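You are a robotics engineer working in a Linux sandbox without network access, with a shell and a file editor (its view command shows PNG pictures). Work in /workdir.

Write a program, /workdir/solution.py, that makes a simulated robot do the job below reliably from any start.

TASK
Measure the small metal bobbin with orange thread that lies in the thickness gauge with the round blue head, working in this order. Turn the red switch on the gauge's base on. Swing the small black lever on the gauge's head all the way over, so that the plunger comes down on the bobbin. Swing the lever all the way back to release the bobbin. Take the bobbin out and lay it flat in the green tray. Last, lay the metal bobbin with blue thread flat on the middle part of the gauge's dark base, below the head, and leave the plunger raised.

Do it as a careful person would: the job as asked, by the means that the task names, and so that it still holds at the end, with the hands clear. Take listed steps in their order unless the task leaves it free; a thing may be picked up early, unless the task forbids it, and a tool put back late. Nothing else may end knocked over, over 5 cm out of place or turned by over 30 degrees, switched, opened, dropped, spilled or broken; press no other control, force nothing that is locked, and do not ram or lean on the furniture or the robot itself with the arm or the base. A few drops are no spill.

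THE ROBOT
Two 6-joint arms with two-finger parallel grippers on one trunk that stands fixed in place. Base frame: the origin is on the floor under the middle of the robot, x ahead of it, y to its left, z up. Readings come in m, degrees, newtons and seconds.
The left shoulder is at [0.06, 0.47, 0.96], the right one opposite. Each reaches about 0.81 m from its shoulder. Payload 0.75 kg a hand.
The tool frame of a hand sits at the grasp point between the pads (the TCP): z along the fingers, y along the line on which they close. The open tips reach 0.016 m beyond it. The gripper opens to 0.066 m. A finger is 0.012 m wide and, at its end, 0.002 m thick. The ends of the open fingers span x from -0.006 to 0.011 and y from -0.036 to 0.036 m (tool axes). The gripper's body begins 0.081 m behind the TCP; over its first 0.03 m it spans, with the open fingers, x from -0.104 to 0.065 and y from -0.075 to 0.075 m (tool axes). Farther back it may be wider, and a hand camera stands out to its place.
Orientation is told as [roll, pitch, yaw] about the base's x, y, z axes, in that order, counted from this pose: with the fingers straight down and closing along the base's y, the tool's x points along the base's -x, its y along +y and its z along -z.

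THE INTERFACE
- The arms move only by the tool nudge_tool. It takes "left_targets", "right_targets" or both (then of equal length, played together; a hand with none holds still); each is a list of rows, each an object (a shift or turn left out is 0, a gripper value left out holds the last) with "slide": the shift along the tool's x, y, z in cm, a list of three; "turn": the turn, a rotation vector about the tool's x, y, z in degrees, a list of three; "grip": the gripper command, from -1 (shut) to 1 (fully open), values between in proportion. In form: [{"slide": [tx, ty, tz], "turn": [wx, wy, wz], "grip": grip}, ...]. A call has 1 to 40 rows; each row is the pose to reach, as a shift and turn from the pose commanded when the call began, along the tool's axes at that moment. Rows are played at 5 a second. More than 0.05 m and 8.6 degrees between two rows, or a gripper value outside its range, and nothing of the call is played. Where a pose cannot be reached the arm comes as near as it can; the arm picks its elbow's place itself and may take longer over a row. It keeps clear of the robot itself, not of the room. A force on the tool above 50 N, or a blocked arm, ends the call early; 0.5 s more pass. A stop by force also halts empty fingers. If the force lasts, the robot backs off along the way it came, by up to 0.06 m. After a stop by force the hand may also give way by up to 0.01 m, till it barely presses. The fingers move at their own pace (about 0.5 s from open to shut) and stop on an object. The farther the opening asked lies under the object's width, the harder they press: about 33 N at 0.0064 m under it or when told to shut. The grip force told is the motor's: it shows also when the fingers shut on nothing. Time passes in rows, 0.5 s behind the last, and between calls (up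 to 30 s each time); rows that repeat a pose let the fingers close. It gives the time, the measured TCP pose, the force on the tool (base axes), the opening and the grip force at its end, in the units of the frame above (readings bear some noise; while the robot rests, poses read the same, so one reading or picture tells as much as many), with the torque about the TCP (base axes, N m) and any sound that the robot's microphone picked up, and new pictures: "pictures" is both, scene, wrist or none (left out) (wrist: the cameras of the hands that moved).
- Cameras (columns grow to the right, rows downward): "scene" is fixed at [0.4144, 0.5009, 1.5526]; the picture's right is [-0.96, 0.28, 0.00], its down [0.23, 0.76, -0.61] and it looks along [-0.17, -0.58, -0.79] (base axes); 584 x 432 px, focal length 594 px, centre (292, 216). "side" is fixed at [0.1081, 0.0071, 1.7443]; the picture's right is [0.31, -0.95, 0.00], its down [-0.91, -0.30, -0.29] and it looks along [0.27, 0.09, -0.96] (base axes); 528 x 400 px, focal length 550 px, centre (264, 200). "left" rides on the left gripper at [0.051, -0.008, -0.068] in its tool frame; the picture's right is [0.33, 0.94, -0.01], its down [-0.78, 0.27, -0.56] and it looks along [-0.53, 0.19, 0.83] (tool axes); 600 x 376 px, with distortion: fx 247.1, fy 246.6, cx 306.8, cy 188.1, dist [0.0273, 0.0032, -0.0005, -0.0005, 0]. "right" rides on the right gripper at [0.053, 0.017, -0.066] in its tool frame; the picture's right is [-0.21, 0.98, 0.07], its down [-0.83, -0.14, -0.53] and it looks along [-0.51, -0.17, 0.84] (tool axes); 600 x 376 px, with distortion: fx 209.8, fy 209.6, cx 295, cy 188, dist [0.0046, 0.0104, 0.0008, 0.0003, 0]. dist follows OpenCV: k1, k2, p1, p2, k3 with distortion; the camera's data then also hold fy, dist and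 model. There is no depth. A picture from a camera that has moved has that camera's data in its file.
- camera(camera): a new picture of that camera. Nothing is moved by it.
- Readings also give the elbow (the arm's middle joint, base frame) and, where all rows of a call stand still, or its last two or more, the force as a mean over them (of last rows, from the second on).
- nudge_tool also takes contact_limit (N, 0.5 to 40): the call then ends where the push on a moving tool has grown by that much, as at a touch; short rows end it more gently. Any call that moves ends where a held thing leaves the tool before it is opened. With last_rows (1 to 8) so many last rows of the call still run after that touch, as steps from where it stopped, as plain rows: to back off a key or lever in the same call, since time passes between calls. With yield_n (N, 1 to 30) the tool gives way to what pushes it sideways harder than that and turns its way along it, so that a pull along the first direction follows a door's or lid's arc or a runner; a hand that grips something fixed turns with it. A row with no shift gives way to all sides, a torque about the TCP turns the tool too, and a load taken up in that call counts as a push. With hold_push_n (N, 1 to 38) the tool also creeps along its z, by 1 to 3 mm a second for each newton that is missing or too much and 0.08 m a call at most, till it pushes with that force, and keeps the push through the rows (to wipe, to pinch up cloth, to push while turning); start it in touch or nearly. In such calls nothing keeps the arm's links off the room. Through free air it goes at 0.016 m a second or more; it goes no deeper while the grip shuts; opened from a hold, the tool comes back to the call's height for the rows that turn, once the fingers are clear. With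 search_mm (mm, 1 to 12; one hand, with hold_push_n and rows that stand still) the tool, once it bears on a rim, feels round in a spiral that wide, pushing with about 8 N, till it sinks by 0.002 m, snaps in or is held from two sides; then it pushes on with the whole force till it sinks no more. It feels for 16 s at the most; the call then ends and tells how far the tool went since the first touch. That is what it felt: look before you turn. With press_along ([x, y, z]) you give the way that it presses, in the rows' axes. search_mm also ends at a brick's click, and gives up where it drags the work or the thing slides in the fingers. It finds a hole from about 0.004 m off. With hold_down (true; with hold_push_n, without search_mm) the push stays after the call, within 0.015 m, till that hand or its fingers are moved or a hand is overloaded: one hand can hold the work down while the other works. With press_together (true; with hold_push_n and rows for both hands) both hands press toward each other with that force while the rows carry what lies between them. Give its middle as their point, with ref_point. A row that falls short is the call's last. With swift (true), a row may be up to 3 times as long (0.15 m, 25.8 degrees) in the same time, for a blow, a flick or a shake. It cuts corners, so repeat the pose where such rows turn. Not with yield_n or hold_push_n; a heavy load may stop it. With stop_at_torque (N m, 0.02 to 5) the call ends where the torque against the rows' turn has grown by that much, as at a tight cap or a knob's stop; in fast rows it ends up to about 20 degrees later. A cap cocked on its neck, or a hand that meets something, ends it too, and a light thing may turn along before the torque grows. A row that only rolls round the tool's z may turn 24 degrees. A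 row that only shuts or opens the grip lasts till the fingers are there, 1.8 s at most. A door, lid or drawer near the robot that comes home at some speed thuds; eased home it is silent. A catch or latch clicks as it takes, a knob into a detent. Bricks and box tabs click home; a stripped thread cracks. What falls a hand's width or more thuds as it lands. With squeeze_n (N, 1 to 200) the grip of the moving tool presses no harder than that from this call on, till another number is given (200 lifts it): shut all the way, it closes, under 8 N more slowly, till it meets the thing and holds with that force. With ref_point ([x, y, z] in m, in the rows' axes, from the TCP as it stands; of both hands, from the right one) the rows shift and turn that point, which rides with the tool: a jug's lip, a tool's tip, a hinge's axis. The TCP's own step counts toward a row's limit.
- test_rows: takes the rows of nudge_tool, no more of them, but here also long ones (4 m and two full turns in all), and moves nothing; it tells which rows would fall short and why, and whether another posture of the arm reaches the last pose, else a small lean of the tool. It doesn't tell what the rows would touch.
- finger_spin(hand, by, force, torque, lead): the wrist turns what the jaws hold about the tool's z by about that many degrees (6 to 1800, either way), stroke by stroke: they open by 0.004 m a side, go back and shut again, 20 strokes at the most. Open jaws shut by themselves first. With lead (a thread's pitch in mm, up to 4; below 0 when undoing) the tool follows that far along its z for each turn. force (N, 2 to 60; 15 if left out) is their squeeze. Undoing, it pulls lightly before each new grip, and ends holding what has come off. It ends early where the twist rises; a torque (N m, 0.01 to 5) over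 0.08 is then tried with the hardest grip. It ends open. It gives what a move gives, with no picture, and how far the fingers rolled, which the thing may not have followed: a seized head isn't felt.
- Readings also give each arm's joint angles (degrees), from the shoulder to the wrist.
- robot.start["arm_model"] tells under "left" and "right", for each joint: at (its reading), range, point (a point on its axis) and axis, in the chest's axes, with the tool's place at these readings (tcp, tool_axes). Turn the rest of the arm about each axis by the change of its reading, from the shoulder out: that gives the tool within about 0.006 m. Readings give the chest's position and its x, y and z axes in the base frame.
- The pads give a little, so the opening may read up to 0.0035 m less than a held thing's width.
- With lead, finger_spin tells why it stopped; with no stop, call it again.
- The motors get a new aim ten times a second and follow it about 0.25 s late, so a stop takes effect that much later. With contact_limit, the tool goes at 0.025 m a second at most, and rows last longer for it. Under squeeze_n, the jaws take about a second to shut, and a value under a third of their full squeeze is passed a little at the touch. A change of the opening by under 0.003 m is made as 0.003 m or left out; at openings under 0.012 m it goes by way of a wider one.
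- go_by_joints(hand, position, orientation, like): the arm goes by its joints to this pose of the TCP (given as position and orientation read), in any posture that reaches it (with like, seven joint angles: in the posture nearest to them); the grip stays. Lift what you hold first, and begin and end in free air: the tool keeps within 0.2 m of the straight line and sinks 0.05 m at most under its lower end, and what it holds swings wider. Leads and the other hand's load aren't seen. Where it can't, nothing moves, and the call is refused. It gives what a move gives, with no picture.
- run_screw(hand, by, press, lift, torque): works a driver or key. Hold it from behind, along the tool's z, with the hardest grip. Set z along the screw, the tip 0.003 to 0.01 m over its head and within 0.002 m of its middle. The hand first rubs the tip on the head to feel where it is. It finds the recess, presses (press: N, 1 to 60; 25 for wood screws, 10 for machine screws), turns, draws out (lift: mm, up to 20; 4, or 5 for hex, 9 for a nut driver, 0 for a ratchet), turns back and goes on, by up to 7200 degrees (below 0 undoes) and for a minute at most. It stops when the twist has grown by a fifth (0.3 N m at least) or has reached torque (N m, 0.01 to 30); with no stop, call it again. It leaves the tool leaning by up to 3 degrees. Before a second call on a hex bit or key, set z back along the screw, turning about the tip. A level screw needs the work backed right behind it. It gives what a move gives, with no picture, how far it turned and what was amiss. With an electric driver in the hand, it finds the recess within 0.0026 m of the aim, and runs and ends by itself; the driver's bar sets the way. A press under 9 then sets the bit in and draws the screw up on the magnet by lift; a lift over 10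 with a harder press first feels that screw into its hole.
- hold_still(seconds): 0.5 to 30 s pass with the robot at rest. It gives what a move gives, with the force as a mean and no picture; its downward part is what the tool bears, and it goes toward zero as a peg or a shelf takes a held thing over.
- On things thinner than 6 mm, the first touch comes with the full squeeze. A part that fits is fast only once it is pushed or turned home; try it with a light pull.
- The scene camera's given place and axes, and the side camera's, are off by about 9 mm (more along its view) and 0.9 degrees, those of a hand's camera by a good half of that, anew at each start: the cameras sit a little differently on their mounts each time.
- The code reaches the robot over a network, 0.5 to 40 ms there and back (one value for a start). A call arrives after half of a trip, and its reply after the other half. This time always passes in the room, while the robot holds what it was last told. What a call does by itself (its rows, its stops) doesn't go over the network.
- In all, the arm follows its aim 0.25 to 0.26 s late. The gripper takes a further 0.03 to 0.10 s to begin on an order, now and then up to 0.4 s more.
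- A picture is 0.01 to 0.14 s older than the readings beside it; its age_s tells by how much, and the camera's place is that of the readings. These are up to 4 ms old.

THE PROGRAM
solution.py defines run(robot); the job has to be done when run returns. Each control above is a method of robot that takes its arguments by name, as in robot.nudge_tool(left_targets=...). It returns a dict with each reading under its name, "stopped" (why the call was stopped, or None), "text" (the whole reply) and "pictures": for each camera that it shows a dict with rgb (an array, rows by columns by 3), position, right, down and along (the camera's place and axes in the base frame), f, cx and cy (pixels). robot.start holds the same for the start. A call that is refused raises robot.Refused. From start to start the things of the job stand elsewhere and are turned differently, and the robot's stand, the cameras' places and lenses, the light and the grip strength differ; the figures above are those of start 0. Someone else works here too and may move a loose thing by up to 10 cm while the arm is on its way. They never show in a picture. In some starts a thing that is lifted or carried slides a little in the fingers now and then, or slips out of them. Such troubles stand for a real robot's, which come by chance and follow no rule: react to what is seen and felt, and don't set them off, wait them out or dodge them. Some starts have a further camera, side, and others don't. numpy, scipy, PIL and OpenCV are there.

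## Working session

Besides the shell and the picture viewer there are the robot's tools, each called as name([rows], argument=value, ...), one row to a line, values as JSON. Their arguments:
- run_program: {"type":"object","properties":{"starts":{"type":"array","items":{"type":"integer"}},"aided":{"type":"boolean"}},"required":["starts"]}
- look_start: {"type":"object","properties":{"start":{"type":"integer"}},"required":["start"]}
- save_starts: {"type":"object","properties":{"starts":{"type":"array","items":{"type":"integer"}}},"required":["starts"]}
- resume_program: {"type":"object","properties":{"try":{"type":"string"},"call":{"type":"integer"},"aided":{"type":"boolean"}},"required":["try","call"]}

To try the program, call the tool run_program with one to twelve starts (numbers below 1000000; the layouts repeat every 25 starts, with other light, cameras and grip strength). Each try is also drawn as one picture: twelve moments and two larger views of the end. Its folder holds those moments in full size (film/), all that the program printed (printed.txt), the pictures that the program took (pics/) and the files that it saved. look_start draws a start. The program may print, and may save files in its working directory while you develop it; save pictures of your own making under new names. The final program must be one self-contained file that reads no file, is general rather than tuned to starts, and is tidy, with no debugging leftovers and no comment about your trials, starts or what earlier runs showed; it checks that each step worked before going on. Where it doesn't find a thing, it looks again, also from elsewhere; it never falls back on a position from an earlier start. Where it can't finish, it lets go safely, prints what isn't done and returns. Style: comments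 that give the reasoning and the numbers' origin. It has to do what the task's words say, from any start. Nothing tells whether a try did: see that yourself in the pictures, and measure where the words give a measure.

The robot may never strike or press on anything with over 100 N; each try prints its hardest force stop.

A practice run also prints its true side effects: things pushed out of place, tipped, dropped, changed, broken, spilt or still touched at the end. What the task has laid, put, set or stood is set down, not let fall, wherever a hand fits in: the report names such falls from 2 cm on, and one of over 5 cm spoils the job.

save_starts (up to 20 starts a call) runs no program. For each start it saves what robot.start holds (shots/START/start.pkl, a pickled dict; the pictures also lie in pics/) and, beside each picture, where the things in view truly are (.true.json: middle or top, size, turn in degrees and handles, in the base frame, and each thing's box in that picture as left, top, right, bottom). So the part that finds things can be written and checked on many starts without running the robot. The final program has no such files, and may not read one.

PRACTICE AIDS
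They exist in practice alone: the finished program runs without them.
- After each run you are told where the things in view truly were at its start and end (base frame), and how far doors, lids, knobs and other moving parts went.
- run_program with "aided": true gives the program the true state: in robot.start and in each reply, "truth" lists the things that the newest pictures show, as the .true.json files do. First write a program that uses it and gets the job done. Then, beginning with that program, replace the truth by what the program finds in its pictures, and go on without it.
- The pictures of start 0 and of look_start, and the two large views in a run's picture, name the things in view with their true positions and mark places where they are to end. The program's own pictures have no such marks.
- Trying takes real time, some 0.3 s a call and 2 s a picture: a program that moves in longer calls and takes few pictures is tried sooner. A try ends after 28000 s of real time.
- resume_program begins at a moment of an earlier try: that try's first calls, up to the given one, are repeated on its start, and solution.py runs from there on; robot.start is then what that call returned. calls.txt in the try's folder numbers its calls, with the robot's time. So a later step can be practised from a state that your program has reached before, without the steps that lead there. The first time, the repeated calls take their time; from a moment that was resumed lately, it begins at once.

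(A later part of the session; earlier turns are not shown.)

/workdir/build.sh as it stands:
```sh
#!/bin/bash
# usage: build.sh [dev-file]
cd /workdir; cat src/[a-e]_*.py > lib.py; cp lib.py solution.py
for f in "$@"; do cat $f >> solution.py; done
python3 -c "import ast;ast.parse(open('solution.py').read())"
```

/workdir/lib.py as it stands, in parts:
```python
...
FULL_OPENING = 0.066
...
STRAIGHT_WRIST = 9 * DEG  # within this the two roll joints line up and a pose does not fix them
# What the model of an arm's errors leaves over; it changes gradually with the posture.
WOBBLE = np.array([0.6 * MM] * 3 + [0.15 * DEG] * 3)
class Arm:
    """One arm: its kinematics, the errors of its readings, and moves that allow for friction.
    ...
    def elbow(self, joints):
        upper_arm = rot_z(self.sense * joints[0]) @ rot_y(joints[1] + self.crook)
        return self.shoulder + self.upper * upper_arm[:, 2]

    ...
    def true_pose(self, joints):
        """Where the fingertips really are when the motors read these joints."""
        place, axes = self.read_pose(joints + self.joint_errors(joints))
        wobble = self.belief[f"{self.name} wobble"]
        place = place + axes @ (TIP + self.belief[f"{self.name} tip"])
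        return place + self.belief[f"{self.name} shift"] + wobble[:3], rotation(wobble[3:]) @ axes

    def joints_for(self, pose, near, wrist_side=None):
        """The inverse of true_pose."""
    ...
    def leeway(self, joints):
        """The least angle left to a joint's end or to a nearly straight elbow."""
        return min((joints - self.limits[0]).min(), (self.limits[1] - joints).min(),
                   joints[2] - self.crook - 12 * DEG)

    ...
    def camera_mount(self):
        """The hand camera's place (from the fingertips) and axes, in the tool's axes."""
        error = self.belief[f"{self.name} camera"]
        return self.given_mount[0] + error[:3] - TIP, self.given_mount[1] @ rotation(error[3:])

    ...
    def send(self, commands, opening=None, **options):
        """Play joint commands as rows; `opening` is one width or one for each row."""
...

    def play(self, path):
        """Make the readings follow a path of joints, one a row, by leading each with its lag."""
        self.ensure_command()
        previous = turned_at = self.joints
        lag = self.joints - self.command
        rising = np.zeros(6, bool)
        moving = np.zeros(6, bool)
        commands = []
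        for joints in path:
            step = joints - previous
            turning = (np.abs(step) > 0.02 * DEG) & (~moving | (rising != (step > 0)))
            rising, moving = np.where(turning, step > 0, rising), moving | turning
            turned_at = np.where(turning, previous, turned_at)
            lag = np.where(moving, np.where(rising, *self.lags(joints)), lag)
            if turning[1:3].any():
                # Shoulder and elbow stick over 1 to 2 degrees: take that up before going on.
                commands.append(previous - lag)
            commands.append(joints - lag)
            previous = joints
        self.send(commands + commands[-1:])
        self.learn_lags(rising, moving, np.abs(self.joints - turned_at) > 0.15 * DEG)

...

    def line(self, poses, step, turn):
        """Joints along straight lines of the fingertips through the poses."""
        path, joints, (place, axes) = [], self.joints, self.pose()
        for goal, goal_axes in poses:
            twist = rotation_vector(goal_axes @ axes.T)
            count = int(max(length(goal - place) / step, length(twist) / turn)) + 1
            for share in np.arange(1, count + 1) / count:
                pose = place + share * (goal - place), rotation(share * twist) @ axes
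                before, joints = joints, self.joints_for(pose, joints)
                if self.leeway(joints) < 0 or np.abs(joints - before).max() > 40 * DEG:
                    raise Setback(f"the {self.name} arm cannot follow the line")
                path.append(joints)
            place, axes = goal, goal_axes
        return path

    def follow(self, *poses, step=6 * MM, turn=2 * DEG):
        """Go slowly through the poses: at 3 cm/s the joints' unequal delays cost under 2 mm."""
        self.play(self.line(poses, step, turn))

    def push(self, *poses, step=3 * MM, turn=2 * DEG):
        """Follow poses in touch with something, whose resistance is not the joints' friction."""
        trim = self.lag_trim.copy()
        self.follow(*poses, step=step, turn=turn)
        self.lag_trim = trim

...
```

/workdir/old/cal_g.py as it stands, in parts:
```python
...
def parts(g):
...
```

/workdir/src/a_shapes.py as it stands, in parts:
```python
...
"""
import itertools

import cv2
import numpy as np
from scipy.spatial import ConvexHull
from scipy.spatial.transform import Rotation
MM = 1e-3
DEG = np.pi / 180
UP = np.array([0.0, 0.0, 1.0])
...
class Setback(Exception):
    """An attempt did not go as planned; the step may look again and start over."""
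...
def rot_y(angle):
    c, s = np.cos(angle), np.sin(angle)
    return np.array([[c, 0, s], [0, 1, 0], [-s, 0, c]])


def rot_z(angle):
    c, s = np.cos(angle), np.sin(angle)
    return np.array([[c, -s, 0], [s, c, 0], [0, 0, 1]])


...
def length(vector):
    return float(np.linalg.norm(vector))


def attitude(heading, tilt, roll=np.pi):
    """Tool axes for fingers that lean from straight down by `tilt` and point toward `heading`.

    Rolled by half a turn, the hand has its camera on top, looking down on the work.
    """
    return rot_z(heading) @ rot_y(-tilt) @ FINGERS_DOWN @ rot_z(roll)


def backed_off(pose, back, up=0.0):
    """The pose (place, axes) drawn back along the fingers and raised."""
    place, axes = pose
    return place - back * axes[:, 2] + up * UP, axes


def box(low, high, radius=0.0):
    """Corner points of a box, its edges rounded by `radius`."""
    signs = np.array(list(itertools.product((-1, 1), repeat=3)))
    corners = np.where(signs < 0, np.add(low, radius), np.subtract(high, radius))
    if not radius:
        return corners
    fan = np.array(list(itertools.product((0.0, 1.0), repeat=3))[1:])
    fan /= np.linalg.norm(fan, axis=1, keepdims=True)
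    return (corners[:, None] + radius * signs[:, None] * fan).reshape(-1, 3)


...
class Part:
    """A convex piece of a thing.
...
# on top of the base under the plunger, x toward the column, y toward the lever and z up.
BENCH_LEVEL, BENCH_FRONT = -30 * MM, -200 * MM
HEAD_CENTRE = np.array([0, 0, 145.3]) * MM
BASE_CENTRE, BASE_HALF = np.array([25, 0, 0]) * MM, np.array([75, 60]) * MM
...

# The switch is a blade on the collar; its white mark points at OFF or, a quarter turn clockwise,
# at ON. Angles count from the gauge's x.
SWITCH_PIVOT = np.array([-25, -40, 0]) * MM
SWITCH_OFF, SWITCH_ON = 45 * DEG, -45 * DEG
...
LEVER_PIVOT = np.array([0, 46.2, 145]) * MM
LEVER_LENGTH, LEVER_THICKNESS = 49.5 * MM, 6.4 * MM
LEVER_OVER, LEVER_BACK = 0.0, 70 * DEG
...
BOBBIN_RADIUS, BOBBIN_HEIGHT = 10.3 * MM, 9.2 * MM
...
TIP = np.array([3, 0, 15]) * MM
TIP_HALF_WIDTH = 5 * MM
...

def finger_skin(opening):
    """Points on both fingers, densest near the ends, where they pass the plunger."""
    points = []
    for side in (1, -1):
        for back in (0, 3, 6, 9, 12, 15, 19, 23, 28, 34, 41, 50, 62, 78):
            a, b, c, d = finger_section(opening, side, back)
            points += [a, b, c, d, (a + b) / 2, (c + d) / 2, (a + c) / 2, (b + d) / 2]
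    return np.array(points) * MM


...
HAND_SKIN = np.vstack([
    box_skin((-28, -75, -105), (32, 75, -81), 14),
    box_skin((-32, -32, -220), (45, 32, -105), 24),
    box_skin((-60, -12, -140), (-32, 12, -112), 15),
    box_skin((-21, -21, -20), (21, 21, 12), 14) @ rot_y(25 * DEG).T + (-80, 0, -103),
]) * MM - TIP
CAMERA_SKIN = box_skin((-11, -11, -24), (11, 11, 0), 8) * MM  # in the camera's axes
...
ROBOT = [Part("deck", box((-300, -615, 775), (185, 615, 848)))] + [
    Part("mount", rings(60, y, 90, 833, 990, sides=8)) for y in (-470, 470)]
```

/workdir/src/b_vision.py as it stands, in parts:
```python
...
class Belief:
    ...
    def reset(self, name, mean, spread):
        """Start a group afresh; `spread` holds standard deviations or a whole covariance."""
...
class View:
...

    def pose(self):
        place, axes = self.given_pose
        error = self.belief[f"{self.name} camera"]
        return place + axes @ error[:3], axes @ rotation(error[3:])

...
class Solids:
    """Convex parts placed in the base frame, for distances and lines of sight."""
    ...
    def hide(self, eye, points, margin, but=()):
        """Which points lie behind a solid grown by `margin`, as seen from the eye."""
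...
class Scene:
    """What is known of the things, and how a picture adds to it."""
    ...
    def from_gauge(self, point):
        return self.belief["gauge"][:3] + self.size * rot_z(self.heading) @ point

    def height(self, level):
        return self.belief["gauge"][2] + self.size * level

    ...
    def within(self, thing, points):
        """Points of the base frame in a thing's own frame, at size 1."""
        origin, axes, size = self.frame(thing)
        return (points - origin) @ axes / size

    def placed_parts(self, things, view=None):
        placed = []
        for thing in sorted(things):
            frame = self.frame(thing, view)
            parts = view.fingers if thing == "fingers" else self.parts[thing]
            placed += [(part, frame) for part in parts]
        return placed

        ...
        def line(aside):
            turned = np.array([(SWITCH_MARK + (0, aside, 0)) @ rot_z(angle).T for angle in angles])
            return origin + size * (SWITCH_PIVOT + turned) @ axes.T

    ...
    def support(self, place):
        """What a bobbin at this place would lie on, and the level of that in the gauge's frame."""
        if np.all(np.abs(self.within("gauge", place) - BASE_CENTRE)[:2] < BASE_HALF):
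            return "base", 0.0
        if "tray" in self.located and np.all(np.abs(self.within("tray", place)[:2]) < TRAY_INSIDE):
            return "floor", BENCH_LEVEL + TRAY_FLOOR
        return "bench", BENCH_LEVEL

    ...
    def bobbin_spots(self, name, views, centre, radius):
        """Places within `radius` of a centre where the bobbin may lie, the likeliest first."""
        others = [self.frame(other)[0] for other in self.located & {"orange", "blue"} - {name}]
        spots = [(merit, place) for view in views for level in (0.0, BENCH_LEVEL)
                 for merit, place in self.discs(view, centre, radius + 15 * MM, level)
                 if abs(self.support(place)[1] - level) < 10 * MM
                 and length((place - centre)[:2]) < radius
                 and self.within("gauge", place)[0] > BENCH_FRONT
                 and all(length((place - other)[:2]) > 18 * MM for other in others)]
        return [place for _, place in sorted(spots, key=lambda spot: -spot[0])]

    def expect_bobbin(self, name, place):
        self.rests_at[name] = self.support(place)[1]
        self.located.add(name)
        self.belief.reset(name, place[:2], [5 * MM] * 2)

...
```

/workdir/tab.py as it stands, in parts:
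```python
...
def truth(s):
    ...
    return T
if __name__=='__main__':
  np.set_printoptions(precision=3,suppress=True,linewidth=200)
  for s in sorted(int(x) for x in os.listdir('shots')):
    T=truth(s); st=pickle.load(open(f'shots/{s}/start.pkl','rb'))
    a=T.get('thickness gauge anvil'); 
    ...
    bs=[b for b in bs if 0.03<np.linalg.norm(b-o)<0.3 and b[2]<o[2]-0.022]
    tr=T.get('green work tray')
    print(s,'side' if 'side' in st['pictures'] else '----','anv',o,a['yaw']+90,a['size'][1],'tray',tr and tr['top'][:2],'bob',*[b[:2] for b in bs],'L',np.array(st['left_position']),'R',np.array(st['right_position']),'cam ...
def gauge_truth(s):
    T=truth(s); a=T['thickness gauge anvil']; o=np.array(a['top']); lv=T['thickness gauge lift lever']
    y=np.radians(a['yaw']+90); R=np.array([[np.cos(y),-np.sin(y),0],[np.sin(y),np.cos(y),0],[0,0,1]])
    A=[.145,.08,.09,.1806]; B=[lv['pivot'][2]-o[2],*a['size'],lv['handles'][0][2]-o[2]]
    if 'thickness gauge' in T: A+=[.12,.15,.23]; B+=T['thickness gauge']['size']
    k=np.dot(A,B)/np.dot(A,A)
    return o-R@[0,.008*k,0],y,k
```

```bash
cd /workdir && export OMP_NUM_THREADS=1 && python3 - <<'EOF'
p='src/a_shapes.py'; s=open(p).read()
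s=s.replace('''import itertools

import cv2''','''import itertools
from collections import namedtuple
from functools import partial

import cv2''')
a=s.index('def backed_off('); b=s.index('def box(')
s=s[:a]+s[b:]
s=s.replace('BENCH_LEVEL, BENCH_FRONT = -30 * MM, -200 * MM\n','BENCH_LEVEL = -30 * MM\n')
s=s.replace('''# The switch is a blade on the collar''','''# The job's things stand on the strip of bench between its front edge and the gauge's back.
# Behind that, other people's tools stand ever higher, and the hands keep out.
STRIP_FRONT, STRIP_BACK = -200 * MM, 160 * MM
BENCH = [Part("bench", box((-200, -1500, -100), (900, 1500, -30))),
         Part("low tools", box((150, -1500, -30), (900, 1500, 50))),
         Part("high tools", box((240, -1500, -30), (900, 1500, 450)))]

# The switch is a blade on the collar''')
open(p,'w').write(s)
p='src/b_vision.py'; s=open(p).read()
s=s.replace('''                 and self.within("gauge", place)[0] > BENCH_FRONT
''','''                 and STRIP_FRONT < self.within("gauge", place)[0] < STRIP_BACK
                 and not gauge.hide(view.pose()[0], place[None], -3 * MM)[0]
''')
s=s.replace('''        spots = [(merit, place) for view in views for level''','''        gauge = Solids(self.placed_parts(["gauge"]))
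        spots = [(merit, place) for view in views for level''')
open(p,'w').write(s)
p='src/c_arm.py'; s=open(p).read()
s=s.replace('''    def play(self, path):
        """Make the readings follow a path of joints, one a row, by leading each with its lag."""''','''    def play(self, path, opening=None):
        """Make the readings follow a path of joints, one a row, by leading each with its lag.

        If an opening is given, the fingers go to it evenly along the way.
        """''')
s=s.replace('''        self.send(commands + commands[-1:])
''','''        if opening is not None:
            opening = np.append(np.linspace(self.opening, opening, len(commands) + 1)[1:], opening)
        self.send(commands + commands[-1:], opening)
''')
s=s.replace('for goal, goal_axes in poses:','for goal, goal_axes, _ in poses:')
s=s.replace('''    def follow(self, *poses, step=6 * MM, turn=2 * DEG):''','''    def follow(self, *poses, step=6 * MM, opening=None):''')
s=s.replace('self.play(self.line(poses, step, turn))','self.play(self.line(poses, step), opening)')
s=s.replace('def line(self, poses, step, turn):','def line(self, poses, step):').replace('length(twist) / turn)','length(twist) / (2 * DEG))')
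s=s.replace('def push(self, *poses, step=3 * MM, turn=2 * DEG):','def push(self, *poses, opening=None):').replace('self.follow(*poses, step=step, turn=turn)','self.follow(*poses, step=3 * MM, opening=opening)')
open(p,'w').write(s)
EOF
cat > src/d_plan.py <<'EOF'


# ------------------------------------------------------------------------ ways to do the steps

Pose = namedtuple("Pose", "place axes opening")

# One way for a hand to do a step. poses() works out its poses from the belief as it then is,
# touches names the parts that the fingers may touch, and drawback is how much less it is liked.
Way = namedtuple("Way", "poses touches drawback")

# A held bobbin: its name, its middle from the fingertips in the tool's axes, and how the hand
# was tilted and rolled when the bobbin lay flat.
Hold = namedtuple("Hold", "name offset tilt roll")

CAMERA_UP, CAMERA_DOWN = np.pi, 0.0
FORK_GAP, FORK_DEPTH = 20 * MM, 14 * MM


def degrees(first, last, step):
    return np.arange(first, last + 1, step) * DEG


def ahead(axes):
    """The level direction in which a hand with level jaws points."""
    return axes[:, 2] * (1, 1, 0) / length(axes[:2, 2])


def lead_in(pose):
    """Two stops on the way to a pose, to look from; wide open fingers hide less."""
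    return [Pose(pose.place - back * pose.axes[:, 2], pose.axes, opening)
            for back, opening in ((80 * MM, FULL_OPENING), (32 * MM, 52 * MM))] + [pose]


def viewing_ways(scene, target, distance, tilts):
    """The target shows in the clear half of the hand camera's picture, beyond the fingertips."""
    def poses(heading, tilt):
        axes = attitude(scene.heading + heading, tilt)
        return [Pose(target - distance * (axes[:, 2] - 0.22 * axes[:, 0]), axes, FULL_OPENING)]

    return [Way(partial(poses, heading, tilt), (), 0.5 * heading ** 2)
            for heading in degrees(-75, 75, 15) for tilt in tilts]


def switch_ways(scene):
    """Pinch the blade and swing the hand round the switch's axis, a little past ON.

    The gauge's head leaves no room straight above the switch, hence the tilt. Where the arm
    cannot swing the whole quarter turn, the hand lags or leads the blade at the ends.
    """
    def poses(first, last, tilt, roll):
        turn = [Pose(scene.from_gauge(SWITCH_PIVOT + rot_z(angle) @ (1.5 * MM, 0, 15 * MM)),
                     attitude(scene.heading + angle, tilt, roll), 26 * MM)
                for angle in np.linspace(first, last, 7)]
        return lead_in(turn[0]) + turn[1:] + lead_in(turn[-1])[1:2]

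    now, goal = scene.belief["switch"][0], SWITCH_ON - 4 * DEG
    return [Way(partial(poses, now - lead, goal + short, tilt, roll), ("blade", "collar"),
                3 * lead + 6 * short + (tilt - 40 * DEG) ** 2 + 0.4 * (roll == CAMERA_DOWN))
            for lead in degrees(0, 20, 10) for short in degrees(0, 20, 10)
            for tilt in degrees(25, 60, 5) for roll in (CAMERA_UP, CAMERA_DOWN)]


def fork_pose(scene, angle, following, aside, roll, press=0):
    """The parted fingers round the lever's end when it stands at this angle.

    The hand follows the lever's swing by that share, and points `aside` from the lever's plane.
    With `press` of 1 or -1, the lower or upper fingertip just touches the lever.
    """
    middle = (LEVER_OVER + LEVER_BACK) / 2
    slant = (following - 1) * (angle - middle)
    play = (FORK_GAP * np.cos(slant) - FORK_DEPTH * abs(np.sin(slant)) * np.cos(aside)
            - scene.size * LEVER_THICKNESS) / 2
    facing = rot_z(scene.heading)
    axes = facing @ rot_y(angle + slant) @ attitude(aside, np.pi / 2, roll)
    held = (FORK_DEPTH / 2 - scene.size * LEVER_LENGTH, 0, press * play)
    place = scene.from_gauge(LEVER_PIVOT) + facing @ rot_y(angle) @ held
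    return Pose(place + FORK_DEPTH / 2 * axes[:, 2], axes, FORK_GAP)


def lever_ways(scene):
    """Take the lever loosely in a fork, which cannot drag the gauge sideways as a pinch could.

    poses(angle, press) gives a single pose of the swing.
    """
    def poses(following, aside, roll, angle=None, press=0):
        fork = partial(fork_pose, scene, following=following, aside=aside, roll=roll, press=press)
        if angle is not None:
            return fork(angle)
        swing = [fork(angle) for angle in np.linspace(LEVER_OVER, LEVER_BACK, 6)]
        return (lead_in(fork(scene.belief["lever"][0])) + swing[::-1] + swing[1:]
                + lead_in(swing[-1])[1:2])

    return [Way(partial(poses, following, aside, roll), ("lever",),
                0.8 * (1 - following) ** 2 + aside ** 2 + 0.6 * (roll > 0))
            for following in (0.2, 0.45, 0.7) for aside in degrees(-45, 45, 15)
            for roll in (-np.pi / 2, np.pi / 2)]


def lane(scene, pose):
    """From a pose with the bobbin resting, out to a height that just clears the tray's rim.

    On the gauge it first has to come out level from under the plunger.
    """
    on_gauge = scene.support(pose.place)[0] == "base"
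    stops = ((0, 0), (0, 4), (28, 6), (65, 28)) if on_gauge else ((0, 0), (0, 4), (3, 25), (8, 56))
    return [pose._replace(place=pose.place + (up * UP - back * ahead(pose.axes)) * MM)
            for back, up in stops]


def picking_ways(scene, name, liked_tilt):
    """Take the bobbin by its rims, with the fingers' lowest corner just off what it lies on."""
    def poses(heading, tilt, roll):
        axes = attitude(scene.heading + heading, tilt, roll)
        radius, middle = scene.size * BOBBIN_RADIUS, scene.frame(name)[0]
        place = middle + 6 * MM * np.sin(tilt) * ahead(axes)
        place[2] = scene.height(scene.rests_at[name]) + TIP_HALF_WIDTH * np.sin(tilt) + 1.5 * MM
        # Near the plunger its shoe must stay between the fingers, so they close toward it.
        to_plunger = scene.frame("gauge")[0] - middle
        shift, spare = 0.0, 9 * MM
        if length(to_plunger) < 20 * MM:
            shift = to_plunger @ axes[:, 1]
            shift, spare = shift - np.clip(shift, -2 * MM, 2 * MM), 4.5 * MM
        low, high = min(-spare, shift - 2 * MM), max(spare, shift + 2 * MM)
        parted = Pose(place + (low + high) / 2 * axes[:, 1], axes, 2 * radius + high - low)
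        return lead_in(parted) + lane(scene, Pose(place + shift * axes[:, 1], axes, 2 * radius))

    touches = name, scene.support(scene.frame(name)[0])[0]
    return [Way(partial(poses, heading, tilt, roll), touches,
                0.2 * heading ** 2 + 1.5 * abs(tilt - liked_tilt) + 0.8 * (roll == CAMERA_DOWN))
            for heading in degrees(-90, 90, 10) for tilt in degrees(15, 60, 5)
            for roll in (CAMERA_UP, CAMERA_DOWN)]


def laying_ways(scene, hold, thing, spots):
    """Set the held bobbin down at one of the spots: (x, y, drawback) in a thing's frame."""
    def poses(x, y, heading, tilt):
        origin, frame, size = scene.frame(thing)
        middle = origin + size * frame @ (x, y, 0)
        floor = scene.height(scene.support(middle)[1])
        # Held at another tilt than it was taken with, it lands on one rim and then tips flat.
        middle[2] = floor + size * (BOBBIN_HEIGHT + BOBBIN_RADIUS * abs(tilt - hold.tilt)) / 2
        axes = attitude(scene.heading + heading, tilt, hold.roll)
        place = middle - axes @ hold.offset
        place[2] = max(place[2], floor + TIP_HALF_WIDTH * np.sin(tilt) + MM)
        down = Pose(place, axes, 2 * size * BOBBIN_RADIUS)
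        return lane(scene, down)[::-1] + lead_in(down._replace(opening=down.opening + 9 * MM))[::-1]

    origin, frame, size = scene.frame(thing)
    return [Way(partial(poses, x, y, heading, hold.tilt + change),
                (hold.name, scene.support(origin + size * frame @ (x, y, 0))[0]),
                drawback + 0.1 * heading ** 2 + 4 * change ** 2)
            for x, y, drawback in spots for heading in degrees(-90, 90, 15)
            for change in degrees(-24, 24, 6) if 10 * DEG < hold.tilt + change < 62 * DEG]


# ------------------------------------------------------------------------------------ planning

class Planner:
    """Room to move for one arm, among the things as they are believed to stand just now."""

    def __init__(self, scene, arm, hold=None):
        self.scene, self.arm, self.hold = scene, arm, hold
        standing = scene.located - ({hold.name} if hold else set())
        self.solids = Solids(scene.placed_parts(standing)
                             + [(part, scene.frame("gauge")) for part in BENCH]
                             + [(part, (np.zeros(3), np.eye(3), 1.0)) for part in ROBOT])
        offset, turn = arm.camera_mount()
        self.body = np.vstack([HAND_SKIN, offset + CAMERA_SKIN @ turn.T])
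        self.load = np.zeros((0, 3))
        if hold:
            flat = attitude(0, hold.tilt, hold.roll)
            self.load = hold.offset + scene.size * scene.parts[hold.name][0].points @ flat

    def room(self, joints, opening, touches=()):
        """The least distance to anything: from the fingers, and from the rest of the arm."""
        place, axes = self.arm.true_pose(joints)
        fingers = np.vstack([finger_skin(round(opening, 3)), self.load])
        wrist = place - (self.arm.hand + TIP[2]) * axes[:, 2]
        forearm = np.linspace(wrist, self.arm.elbow(joints), 8)
        distances = self.solids.distances(
            np.vstack([place + np.vstack([fingers, self.body]) @ axes.T, forearm]))
        distances[:, -len(forearm):] -= 45 * MM  # half the forearm's thickness
        watched = ~np.isin(self.solids.names, touches)
        return distances[watched, :len(fingers)].min(), distances[:, len(fingers):].min()

    def best(self, ways, least=5 * MM, jitter=0.0):
        """(merit, way, first joints) of the way with the most room and leeway, or None.

        `least` is the room that the hand's body must have; `jitter` varies the choice.
        """
        arm, reachable = self.arm, []
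        for way in ways:
            poses = way.poses()
            for wrist_side in (1, -1):
                path = arm.joints_along(poses, wrist_side)
                if path is not None:
                    merit = (min(min(map(arm.leeway, path)) / (12 * DEG), 1)
                             + min(np.abs(path[:, 4]).min() / (30 * DEG), 1)
                             - 0.04 * np.abs(path[0] - arm.joints).sum() * (4 if self.hold else 1)
                             - way.drawback + jitter * self.scene.random.standard_normal())
                    reachable.append((merit, way, poses, path))
        best = None
        for merit, way, poses, path in sorted(reachable, key=lambda option: -option[0]):
            if best and best[0] > merit + 2:
                break
            fingers, body = 5 * MM, least + 12 * MM  # more room than this earns nothing more
            for i in np.argsort([pose.place[2] for pose in poses]):
                fingers, body = np.minimum((fingers, body),
                                           self.room(path[i], poses[i].opening, way.touches))
                total = merit + fingers / (5 * MM) + (body - least) / (12 * MM)
                if fingers < MM or body < least or (best and total < best[0]):
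                    break
            else:
                best = total, way, path[0]
        return best

    def route(self, goal, margin):
        """Corners of a free path to these joints: straight, or the least of many random detours."""
        arm, random = self.arm, self.scene.random
        ends = [(end, min(self.room(end, arm.opening))) for end in (arm.joints, goal)]

        def along(corners, step):
            stops = [arm.joints] + corners
            return np.vstack([np.linspace(a, b, int(length((b - a) * REACH) / step) + 2)[1:]
                              for a, b in zip(stops, corners)])

        def free(joints):
            # An end may lie closer to things than the margin; the room must grow away from it.
            needed = [room - 3 * MM + 0.2 * length((joints - end) * REACH) for end, room in ends]
            return min(self.room(joints, arm.opening)) > min(margin, *needed)

        def cost(corners):
            total = np.linalg.norm(np.diff([arm.joints] + corners, axis=0) * REACH, axis=1).sum()
            if self.hold:  # a bobbin is carried low, and over the bench
                tips = [arm.true_pose(joints)[0] for joints in along(corners, 0.07)]
                x, _, z = self.scene.within("gauge", np.array(tips)).T
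                total += 5 * z.max() + 5 * max(0, STRIP_FRONT + 0.08 - x.min())
            return total

        detours = [[goal]]
        for extent in np.geomspace(0.005, 0.25, 250):
            aside = extent * random.standard_normal(6) / REACH * (1, 1, 1, 0.5, 0.5, 0.3)
            for shares in (random.uniform(0, 1, 1), random.uniform((0, 0.6), (0.4, 1))):
                corners = arm.joints + np.outer(shares, goal - arm.joints) + aside
                if min(map(arm.leeway, corners)) > 2 * DEG:
                    detours.append([*corners, goal])
        for corners in sorted(detours, key=cost):
            if all(map(free, random.permutation(along(corners, margin / 2)))):
                return corners
        raise Setback(f"the {arm.name} arm finds no free path")
EOF
python3 - <<'EOF'
p='/workdir/src/c_arm.py'; s=open(p).read()
s=s.replace('''    def pose(self):
        return self.true_pose(self.joints)
''','''    def joints_along(self, poses, wrist_side):
        """Joints for each pose; None unless the arm can pass smoothly through them all."""
        path = []
        for pose in poses:
            joints = self.joints_for(pose, self.joints, wrist_side)
            if (self.leeway(joints) < 3 * DEG or abs(joints[4]) < 1.5 * STRAIGHT_WRIST
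                    or (path and np.abs(joints - path[-1]).max() > 50 * DEG)):
                return None
            path.append(joints)
        return np.array(path)

    def pose(self):
        return self.true_pose(self.joints)
''')
s=s.replace('''# What the model of an arm's errors''','''REACH = np.array([0.6, 0.6, 0.5, 0.2, 0.22, 0.1])  # about how far each joint swings the hand (m)
# What the model of an arm's errors''')
open(p,'w').write(s)
p='/workdir/src/a_shapes.py'; s=open(p).read()
s=s.replace('from functools import partial','from functools import cache, partial').replace('def finger_skin(','@cache\ndef finger_skin(')
open(p,'w').write(s)
EOF
./build.sh; cat > t_plan.py <<'EOF'
import sys,time,pickle
from lib import *
from tab import truth,gauge_truth
np.set_printoptions(precision=0,suppress=True,linewidth=200)
class R: pass
def setup(s):
    r=R(); r.start=pickle.load(open(f'shots/{s}/start.pkl','rb')); sc=Scene(); arms=[Arm(r,n,sc.belief) for n in ('left','right')]
    o,yaw,k=gauge_truth(s); T=truth(s); tr=T['green work tray']
    sc.belief.reset('gauge',(*o,yaw,k),[0]*5); sc.belief.reset('tray',(*tr['top'][:2],tr['yaw']*DEG),[0]*3); sc.located|={'gauge','switch','lever','tray'}
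    sc.expect_bobbin('orange',sc.from_gauge((0,.008,0)))
    sc.expect_bobbin('blue',[np.array(t['centre']) for kk,t in T.items() if kk.startswith('bobbin[') and 0.04<np.linalg.norm(np.array(t['centre'])-o)<0.3][0])
    return sc,arms
def show(sc,arm,ways,hold=None,least=5*MM):
    t0=time.time(); pl=Planner(sc,arm,hold); b=pl.best(ways,least)
    if b is None: return None,f'-{time.time()-t0:.0f}s'
    m,w,q=b; P=w.poses(); path=arm.joints_along(P,np.sign(q[4])); rm=np.min([pl.room(j,p.opening,w.touches) for j,p in zip(path,P)],0)
    arm.joints=path[-1]
    return w,f"{m:.1f}{np.round(np.array(w.poses.args)/DEG).astype(int).tolist()}r{rm[0]*1000:.0f}/{rm[1]*1000:.0f}l{min(map(arm.leeway,path))/DEG:.0f}".replace(' ','')
if __name__=='__main__':
  for s in eval(sys.argv[1]):
    sc,arms=setup(s)
    for a in arms:
        t0=time.time()
        out=['V'+show(sc,a,viewing_ways(sc,sc.from_gauge((0,0,.06)),0.17,degrees(55,75,10)),least=.04)[1][:3],'S'+show(sc,a,switch_ways(sc))[1],'L'+show(sc,a,lever_ways(sc))[1]]
        for n,thing,spots in (('orange','tray',[(x*MM,y*MM,0) for x,y in ((0,0),(-25,-50),(25,-50),(-25,50),(25,50))]),('blue','gauge',[(-2*MM,1*MM,0)])):
            w,txt=show(sc,a,picking_ways(sc,n,50*DEG)); out.append(n[0].upper()+txt)
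            tilt,roll=w.poses.args[1:] if w else (45*DEG,np.pi)
            if n=='blue': sc.located.discard('orange')
            out.append('>'+show(sc,a,laying_ways(sc,Hold(n,attitude(0,tilt,roll).T@(-.0045,0,0),tilt,roll),thing,spots),Hold(n,attitude(0,tilt,roll).T@(-.0045,0,0),tilt,roll))[1])
            sc.located.add('orange')
        print(s,a.name[0],*out,round(time.time()-t0),flush=True)
EOF
python3 t_plan.py 'range(13)' > /tmp/a.txt 2>&1 & OMP_NUM_THREADS=1 python3 t_plan.py 'range(13,25)' > /tmp/b.txt 2>&1; wait; cat /tmp/a.txt /tmp/b.txt; python3 -c "
from lib import *
print(attitude(0,np.pi/2,-np.pi/2)[:,0])"
```

```text
0 l V3.8 S-0s L3.6[40,0,-90]r12/43l24 O2.8[0,55,180]r3/10l17 >-0s B3.4[60,40,180]r39/18l18 >2.6[0,0,0,52]r3/11l18 1
0 r V3.8 S0.2[35,-29,50,180]r10/25l6 L3.8[40,15,-90]r13/42l23 O2.8[0,55,180]r3/10l11 >2.9[1,-3,-30,43]r3/13l24 B2.5[80,40,180]r34/18l4 >2.1[0,0,0,52]r3/9l13 2
1 l V3.7 S-0s L-0s O-0s >-0s B3.7[10,40,180]r74/18l16 >-0s 1
1 r V3.8 S3.2[45,-49,60,0]r11/17l17 L3.7[40,0,-90]r15/56l43 O3.1[-20,55,180]r4/13l40 >2.5[-1,-3,-90,43]r3/12l43 B3.6[0,40,180]r79/18l29 >2.6[0,0,-30,52]r4/8l37 2
2 l V3.8 S-0s L3.6[40,0,-90]r12/54l20 O2.8[-10,55,180]r3/11l15 >-0s B3.9[-10,50,180]r99/18l15 >2.8[0,0,-15,56]r4/8l17 1
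2 r V3.8 S-0.1[35,-29,40,180]r11/14l5 L3.8[40,15,-90]r13/45l14 O2.6[0,55,180]r3/11l8 >2.8[0,0,0,43]r3/14l31 B-0s >2.5[0,0,0,51]r3/9l10 1
3 l V3.7 S-0s L-0s O-0s >-0s B3.1[-10,50,180]r37/16l10 >-0s 1
3 r V3.8 S-0s L3.6[26,15,-90]r12/44l13 O2.5[10,55,180]r2/10l11 >2.8[0,0,-15,43]r3/14l30 B3.4[60,40,180]r17/18l12 >1.9[0,0,0,52]r3/10l6 2
4 l V3.8 S0.4[35,-39,50,0]r10/5l10 L3.4[40,0,-90]r12/16l25 O2.1[-60,55,180]r3/5l13 >-0s B-1s >-0s 2
4 r V3.8 S-0s L3.6[26,15,-90]r12/21l21 O-0s >3.0[0,0,-45,33]r3/17l31 B-0s >-0s 2
5 l V3.8 S-0s L3.5[40,-15,-90]r15/67l16 O3.3[0,55,180]r4/14l25 >-0s B3.4[10,30,180]r45/25l27 >2.2[0,0,0,48]r2/8l26 1
5 r V3.8 S2.6[35,-49,50,180]r9/21l10 L3.8[40,15,-90]r15/47l19 O3.2[-10,55,180]r4/13l24 >3.0[1,3,-15,43]r3/15l39 B3.4[10,30,180]r45/25l24 >-0s 2
6 l V3.8 S-0s L3.4[26,0,-90]r15/55l13 O3.1[0,55,180]r4/11l19 >-0s B3.9[10,50,180]r85/35l42 >3.3[0,0,-15,56]r5/12l26 1
6 r V3.8 S-0s L1.5[11,30,90]r11/48l4 O2.5[10,55,180]r2/11l14 >2.7[0,0,-60,37]r2/25l18 B3.4[30,55,180]r80/18l8 >2.9[0,0,0,55]r3/13l9 1
7 l V3.8 S0.6[25,-49,55,0]r9/9l5 L3.7[40,0,-90]r12/48l23 O2.4[-20,55,180]r3/6l27 >-0s B3.4[60,40,180]r10/17l14 >-0s 1
7 r V3.8 S0.7[45,-29,45,180]r11/16l7 L3.8[40,15,-90]r13/44l21 O1.6[0,55,0]r3/6l11 >3.0[0,0,-30,43]r3/18l34 B2.8[50,25,180]r13/18l11 >-0s 2
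8 l V3.8 S-0s L3.5[26,0,-90]r12/56l14 O2.8[-10,55,180]r3/12l10 >-0s B3.9[0,50,180]r90/40l32 >3.0[0,0,-15,56]r5/9l12 1
8 r V3.8 S-0s L2.6[11,30,-90]r12/31l21 O2.1[10,55,180]r2/11l6 >2.8[0,0,-45,37]r3/22l21 B2.8[40,50,180]r80/18l4 >-0s 1
9 l V3.8 S-0s L3.6[40,0,-90]r12/53l20 O2.8[0,55,180]r3/10l11 >-0s B3.8[30,45,180]r58/19l23 >2.6[0,0,0,51]r3/8l12 1
9 r V3.8 S0.0[35,-29,40,180]r11/16l4 L3.8[40,15,-90]r13/46l13 O2.6[0,55,180]r3/10l8 >2.8[0,0,-30,43]r3/14l35 B3.1[30,50,180]r58/15l5 >2.6[0,0,0,50]r3/9l10 1
10 l V3.8 S1.6[25,-49,60,0]r10/14l19 L3.4[40,-30,-90]r12/67l25 O2.5[-30,55,180]r3/8l20 >2.4[0,0,0,37]r3/28l11 B3.6[40,40,180]r16/18l22 >1.5[0,0,-30,58]r2/6l20 2
10 r V-0s S-0s L-0s O-0s >-0s B-0s >-0s 0
11 l V-0s S-0s L-0s O-0s >-0s B-0s >-0s 0
11 r V3.8 S-0s L3.3[40,-30,-90]r15/69l12 O3.3[-50,55,180]r4/14l27 >2.4[0,0,-45,43]r3/12l18 B3.6[-30,40,180]r88/18l39 >2.8[0,0,-45,52]r4/11l30 1
12 l V-0s S-0s L-0s O-0s >-0s B-0s >-0s 0
12 r V3.8 S2.4[35,-49,60,0]r10/17l13 L3.6[40,-15,-90]r11/63l16 O2.8[-20,55,180]r3/11l19 >2.4[0,0,15,37]r3/15l18 B3.5[0,40,180]r48/18l12 >2.4[0,0,-30,52]r3/9l17 1
13 l V3.8 S-0s L3.4[26,0,-90]r12/29l25 O2.4[-90,55,180]r5/8l23 >-0s B3.1[-90,40,180]r62/18l37 >1.5[0,0,-90,58]r2/5l22 1
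13 r V3.8 S-0s L3.7[26,0,-90]r12/29l36 O-1s >2.5[0,0,90,39]r3/23l34 B2.1[40,20,0]r34/16l21 >-0s 3
14 l V3.8 S-0s L3.2[11,0,-90]r13/56l13 O3.0[-10,55,180]r4/12l16 >-0s B3.7[10,40,180]r107/18l39 >2.6[0,0,-15,52]r4/8l17 1
14 r V3.8 S-0s L2.9[11,30,-90]r12/30l15 O2.8[0,55,180]r4/13l7 >2.7[0,0,-75,37]r3/26l20 B-0s >2.5[0,0,0,51]r4/10l9 1
15 l V3.7 S-0s L3.2[26,-30,-90]r13/66l18 O2.8[-30,55,180]r3/11l14 >-0s B3.7[0,40,180]r83/18l33 >2.4[0,0,-30,52]r4/6l13 1
15 r V3.8 S3.0[45,-49,60,0]r7/16l13 L3.6[40,0,-90]r15/57l41 O2.9[-10,55,180]r4/10l43 >3.0[0,0,-45,43]r3/15l49 B3.6[0,40,180]r83/18l20 >2.4[0,0,-30,52]r4/7l37 2
16 l V3.8 S2.6[35,-49,60,0]r10/17l29 L3.5[40,-15,-90]r12/62l37 O2.6[-30,55,180]r3/8l30 >2.6[1,3,15,43]r3/14l20 B3.5[-20,40,180]r64/18l32 >1.8[0,0,-45,58]r2/7l26 2
16 r V-0s S-0s L-0s O-0s >-0s B-0s >-0s 0
17 l V3.8 S2.0[25,-49,60,180]r12/13l12 L3.6[40,0,-90]r16/57l14 O3.3[0,55,180]r4/15l43 >-0s B3.7[10,40,180]r64/18l44 >3.1[0,0,0,52]r4/13l44 1
17 r V3.7 S-0s L2.6[26,45,-90]r12/17l21 O2.9[0,55,180]r4/14l8 >2.4[0,0,-60,43]r3/11l35 B-0s >2.6[0,0,0,57]r4/11l11 1
18 l V3.8 S2.2[35,-39,55,180]r10/16l12 L3.6[40,0,-90]r12/53l24 O2.8[0,55,180]r3/11l29 >-0s B3.3[70,40,180]r24/18l18 >2.4[0,0,0,52]r3/8l31 2
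18 r V3.7 S-0s L3.4[26,30,-90]r11/30l15 O-0s >3.1[0,0,-75,39]r3/21l14 B-0s >-0s 1
19 l V3.8 S-0s L3.6[40,0,-90]r12/34l19 O1.6[-70,55,180]r3/5l18 >-0s B3.2[-90,40,180]r21/18l24 >-0s 1
19 r V3.8 S1.3[45,-39,50,0]r10/5l23 L3.7[40,0,-90]r12/34l30 O2.0[-40,55,180]r3/7l7 >2.5[0,0,-60,43]r3/14l34 B3.1[-30,25,180]r13/16l12 >-0s 2
20 l V3.7 S-0s L3.1[11,-15,-90]r14/65l19 O3.2[-10,55,180]r4/14l14 >-0s B3.4[-30,35,180]r5/29l12 >2.2[0,0,-15,53]r2/11l17 1
20 r V3.8 S1.6[35,-39,40,180]r13/13l13 L3.5[26,15,-90]r15/44l11 O3.2[0,55,180]r4/12l30 >2.6[0,0,-60,43]r3/11l39 B-0s >3.1[0,0,-15,51]r5/9l23 2
21 l V3.8 S-0s L3.4[26,-15,-90]r14/65l13 O2.9[0,55,180]r4/10l14 >-0s B3.7[10,40,180]r103/18l43 >2.5[0,0,-15,52]r4/6l23 1
21 r V3.8 S0.1[35,-29,45,180]r12/18l4 L2.9[11,30,-90]r13/29l21 O3.0[0,55,180]r4/10l17 >2.7[0,0,-15,37]r3/25l50 B-0s >2.6[0,0,0,57]r4/11l19 1
22 l V-0s S-0s L-0s O-0s >-0s B-0s >-0s 0
22 r V3.7 S3.1[45,-49,60,0]r10/16l35 L3.5[40,15,-90]r13/45l22 O2.9[-20,55,180]r3/12l23 >2.4[0,0,0,37]r3/28l31 B3.5[-20,40,180]r110/18l39 >2.8[0,0,-30,52]r3/14l40 2
23 l V3.8 S-0s L3.6[40,0,-90]r12/54l21 O2.8[0,55,180]r3/10l15 >-0s B3.7[10,40,180]r84/18l33 >2.6[0,0,0,52]r3/10l15 1
23 r V3.8 S-0.1[45,-29,35,180]r11/8l3 L3.6[26,15,-90]r12/42l22 O2.6[10,55,180]r2/10l12 >2.7[0,0,-60,43]r3/14l21 B-0s >2.4[0,0,0,51]r3/11l9 1
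24 l V3.8 S-0s L3.6[40,0,-90]r12/47l22 O2.8[0,55,180]r3/10l13 >-0s B3.6[40,40,180]r64/18l24 >2.6[0,0,0,52]r3/10l14 1
24 r V3.8 S-0s L3.6[26,15,-90]r12/43l18 O2.3[0,55,180]r3/10l5 >2.8[-1,3,-15,43]r3/14l28 B2.1[40,50,180]r65/8l4 >1.8[0,0,0,56]r2/7l6 1
[-3.74939946e-33 -1.00000000e+00 -6.12323400e-17]
```

```bash
cd /workdir && export OMP_NUM_THREADS=1 && python3 - <<'EOF'
p='src/d_plan.py'; s=open(p).read()
a=s.index('def switch_ways('); b=s.index('def fork_pose(')
s=s[:a]+'''def switch_ways(scene):
    """Pinch the blade and swing the hand round the switch's axis, at most a little past ON.

    The gauge's head leaves no room straight above, hence the tilt, and so the arm may need
    several strokes. The blade is stubby: pinched askew it still follows the fingers, unless they
    are turned just short of square to it, where the squeeze would turn it back.
    """
    def poses(first, sweep, tilt, roll):
        turn = [Pose(scene.from_gauge(SWITCH_PIVOT + rot_z(angle) @ (4.5 * MM, 0, 15 * MM)),
                     attitude(scene.heading + angle, tilt, roll), 28 * MM)
                for angle in np.linspace(first, first - sweep, int(sweep / (15 * DEG)) + 2)]
        return lead_in(turn[0]) + turn[1:] + lead_in(turn[-1])[1:2]

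    now = scene.belief["switch"][0]
    needed = now - SWITCH_ON + 8 * DEG
    return [Way(partial(poses, now - skew + about, sweep, tilt, roll), ("blade", "collar"),
                1.5 * (needed - sweep) + 0.6 * (sweep < needed) + 0.2 * skew
                + (tilt - 45 * DEG) ** 2 + 0.4 * (roll == CAMERA_DOWN))
            for skew in degrees(0, 120, 15) for about in (0, np.pi)
            for sweep in [needed, *np.arange(20 * DEG, needed - 10 * DEG, 15 * DEG)]
            for tilt in degrees(36, 60, 8) for roll in (CAMERA_UP, CAMERA_DOWN)]


'''+s[b:]
s=s.replace('aside ** 2 + 0.6 * (roll > 0))','aside ** 2 + 0.3 * (roll < 0))')
s=s.replace('for heading in degrees(-90, 90, 10) for tilt in degrees(15, 60, 5)','for heading in degrees(-130, 130, 10) for tilt in degrees(16, 60, 4)')
s=s.replace('''for heading in degrees(-90, 90, 15)
            for change in degrees(-24, 24, 6) if 10 * DEG < hold.tilt + change < 62 * DEG]''','''for heading in degrees(-120, 120, 15)
            for change in degrees(-32, 32, 4) if 22 * DEG < hold.tilt + change < 62 * DEG]''')
open(p,'w').write(s)
p='t_plan.py'; s=open(p).read()
s=s.replace("[(x*MM,y*MM,0) for x,y in ((0,0),(-25,-50),(25,-50),(-25,50),(25,50))]","[(x*MM,y*MM,(x/60)**2/2+(y/90)**2/2) for x in (-36,0,36) for y in (-66,-33,0,33,66)]").replace("[(-2*MM,1*MM,0)]","[(-2*MM,1*MM,0),(-13*MM,0,0.6)]")
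open(p,'w').write(s)
EOF
./build.sh; python3 t_plan.py 'range(13)' > /tmp/a.txt 2>&1 & OMP_NUM_THREADS=1 python3 t_plan.py 'range(13,25)' > /tmp/b.txt 2>&1; wait; cat /tmp/a.txt /tmp/b.txt | grep -v 'V-0' | awk '{$3="";$5=substr($5,1,4); $6=substr($6,1,4); $7=substr($7,1,4); $8=substr($8,1,4); $9=substr($9,1,4); print}'
```

```text
0 l  S1.0[0,20,44,180]r10/15l15 L3.8 O2.8 >-1s B3.4 >2.6 3
0 r  S1.6[30,50,52,180]r10/25l11 L3.6 O2.6 >3.0 B2.4 >2.1 5
1 l  S-0s L-0s O-0s >-1s B3.7 >-0s 2
1 r  S2.8[105,98,60,0]r11/27l23 L3.8 O2.9 >2.5 B3.6 >2.7 6
2 l  S0.8[0,20,52,180]r10/24l8 L3.8 O2.6 >-1s B3.9 >3.1 2
2 r  S1.5[15,35,44,180]r11/18l10 L3.6 O2.5 >3.1 B-0s >2.9 4
3 l  S-0s L-0s O-0s >-1s B3.1 >-0s 1
3 r  S1.6[30,35,44,180]r11/17l16 L3.5 O2.2 >2.9 B3.4 >2.0 5
4 l  S-0.1[30,20,44,0]r11/7l16 L3.7 O2.1 >-1s B2.7 >-1s 4
4 r  S0.3[45,50,52,0]r10/6l16 L3.6 O-1s >2.8 B-1s >-0s 6
5 l  S1.5[0,35,52,180]r12/19l19 L3.7 O3.3 >-1s B3.5 >2.5 3
5 r  S2.0[30,65,52,180]r8/27l22 L3.5 O3.1 >3.0 B3.4 >2.3 5
6 l  S1.1[0,20,52,180]r12/23l13 L3.7 O3.1 >-1s B3.9 >3.3 2
6 r  S1.4[30,35,44,180]r12/19l19 L2.1 O2.6 >2.6 B3.4 >3.0 4
7 l  S0.9[15,35,52,0]r10/15l13 L3.7 O2.5 >-1s B3.3 >1.6 3
7 r  S1.8[105,98,52,0]r10/9l24 L3.8 O1.6 >3.1 B3.0 >-1s 6
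8 l  S0.2[-15,20,52,180]r11/16l8 L3.7 O2.6 >-1s B3.9 >3.0 2
8 r  S1.2[30,35,36,180]r12/16l8 L2.3 O2.0 >2.7 B2.7 >2.3 4
9 l  S0.8[0,20,52,180]r10/22l8 L3.8 O2.7 >-1s B3.8 >3.1 2
9 r  S2.6[105,98,60,0]r10/20l13 L3.7 O2.6 >3.0 B3.2 >3.0 5
10 l  S1.1[15,65,60,0]r9/14l18 L3.6 O2.5 >2.3 B3.6 >1.9 4
11 r  S1.5[45,50,36,180]r13/13l13 L3.5 O3.0 >2.9 B3.6 >3.0 3
12 r  S2.5[45,98,60,0]r7/12l11 L3.8 O2.6 >2.6 B3.5 >2.4 4
13 l  S-0s L3.7 O2.4 >-1s B3.1 >1.3 4
13 r  S0.6[120,35,60,0]r10/19l33 L3.5 O-1s >2.4 B2.1 >-0s 9
14 l  S0.6[-15,20,52,180]r12/16l14 L3.5 O2.9 >-1s B3.7 >2.8 2
14 r  S1.5[30,35,36,180]r13/16l17 L2.7 O2.6 >2.6 B-0s >2.9 4
15 l  S-0.6[-30,20,60,180]r11/11l4 L3.5 O2.8 >-1s B3.7 >2.6 2
15 r  S2.6[45,98,60,0]r7/13l10 L3.9 O2.9 >3.0 B3.6 >2.5 6
16 l  S1.8[30,80,60,0]r10/14l29 L3.6 O2.6 >2.5 B3.5 >2.2 4
17 l  S2.0[30,65,52,180]r12/19l21 L3.8 O3.2 >-1s B3.7 >3.1 3
17 r  S1.7[45,50,44,180]r13/19l22 L2.5 O2.8 >2.6 B-0s >2.9 5
18 l  S2.1[45,80,52,180]r10/18l5 L3.8 O2.7 >-1s B3.3 >2.4 4
18 r  S1.0[30,20,44,180]r11/14l13 L3.2 O-0s >2.9 B-0s >-0s 4
19 l  S-0s L3.8 O2.0 >-1s B3.2 >-0s 3
19 r  S1.7[45,65,52,0]r10/14l29 L3.8 O1.8 >2.6 B3.1 >-1s 6
20 l  S0.4[-15,20,60,180]r12/13l11 L3.3 O3.1 >-1s B3.5 >2.4 2
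20 r  S2.0[15,50,44,180]r13/19l24 L3.4 O3.1 >2.8 B-1s >3.2 5
21 l  S0.8[-15,20,52,180]r12/18l18 L3.6 O3.1 >-1s B3.7 >2.7 2
21 r  S1.6[15,35,52,180]r12/28l18 L2.6 O3.1 >2.6 B-0s >2.9 4
22 r  S2.9[45,98,60,0]r8/12l35 L3.6 O3.0 >2.5 B3.5 >2.8 5
23 l  S1.2[0,20,52,180]r10/26l12 L3.8 O2.7 >-1s B3.7 >2.6 3
23 r  S1.3[30,50,44,180]r10/19l9 L3.6 O2.5 >3.0 B-0s >2.9 4
24 l  S1.0[0,20,52,180]r10/24l10 L3.8 O2.8 >-1s B3.6 >2.6 3
24 r  S1.2[45,50,60,0]r10/23l13 L3.6 O2.1 >2.7 B2.3 >2.6 5
```

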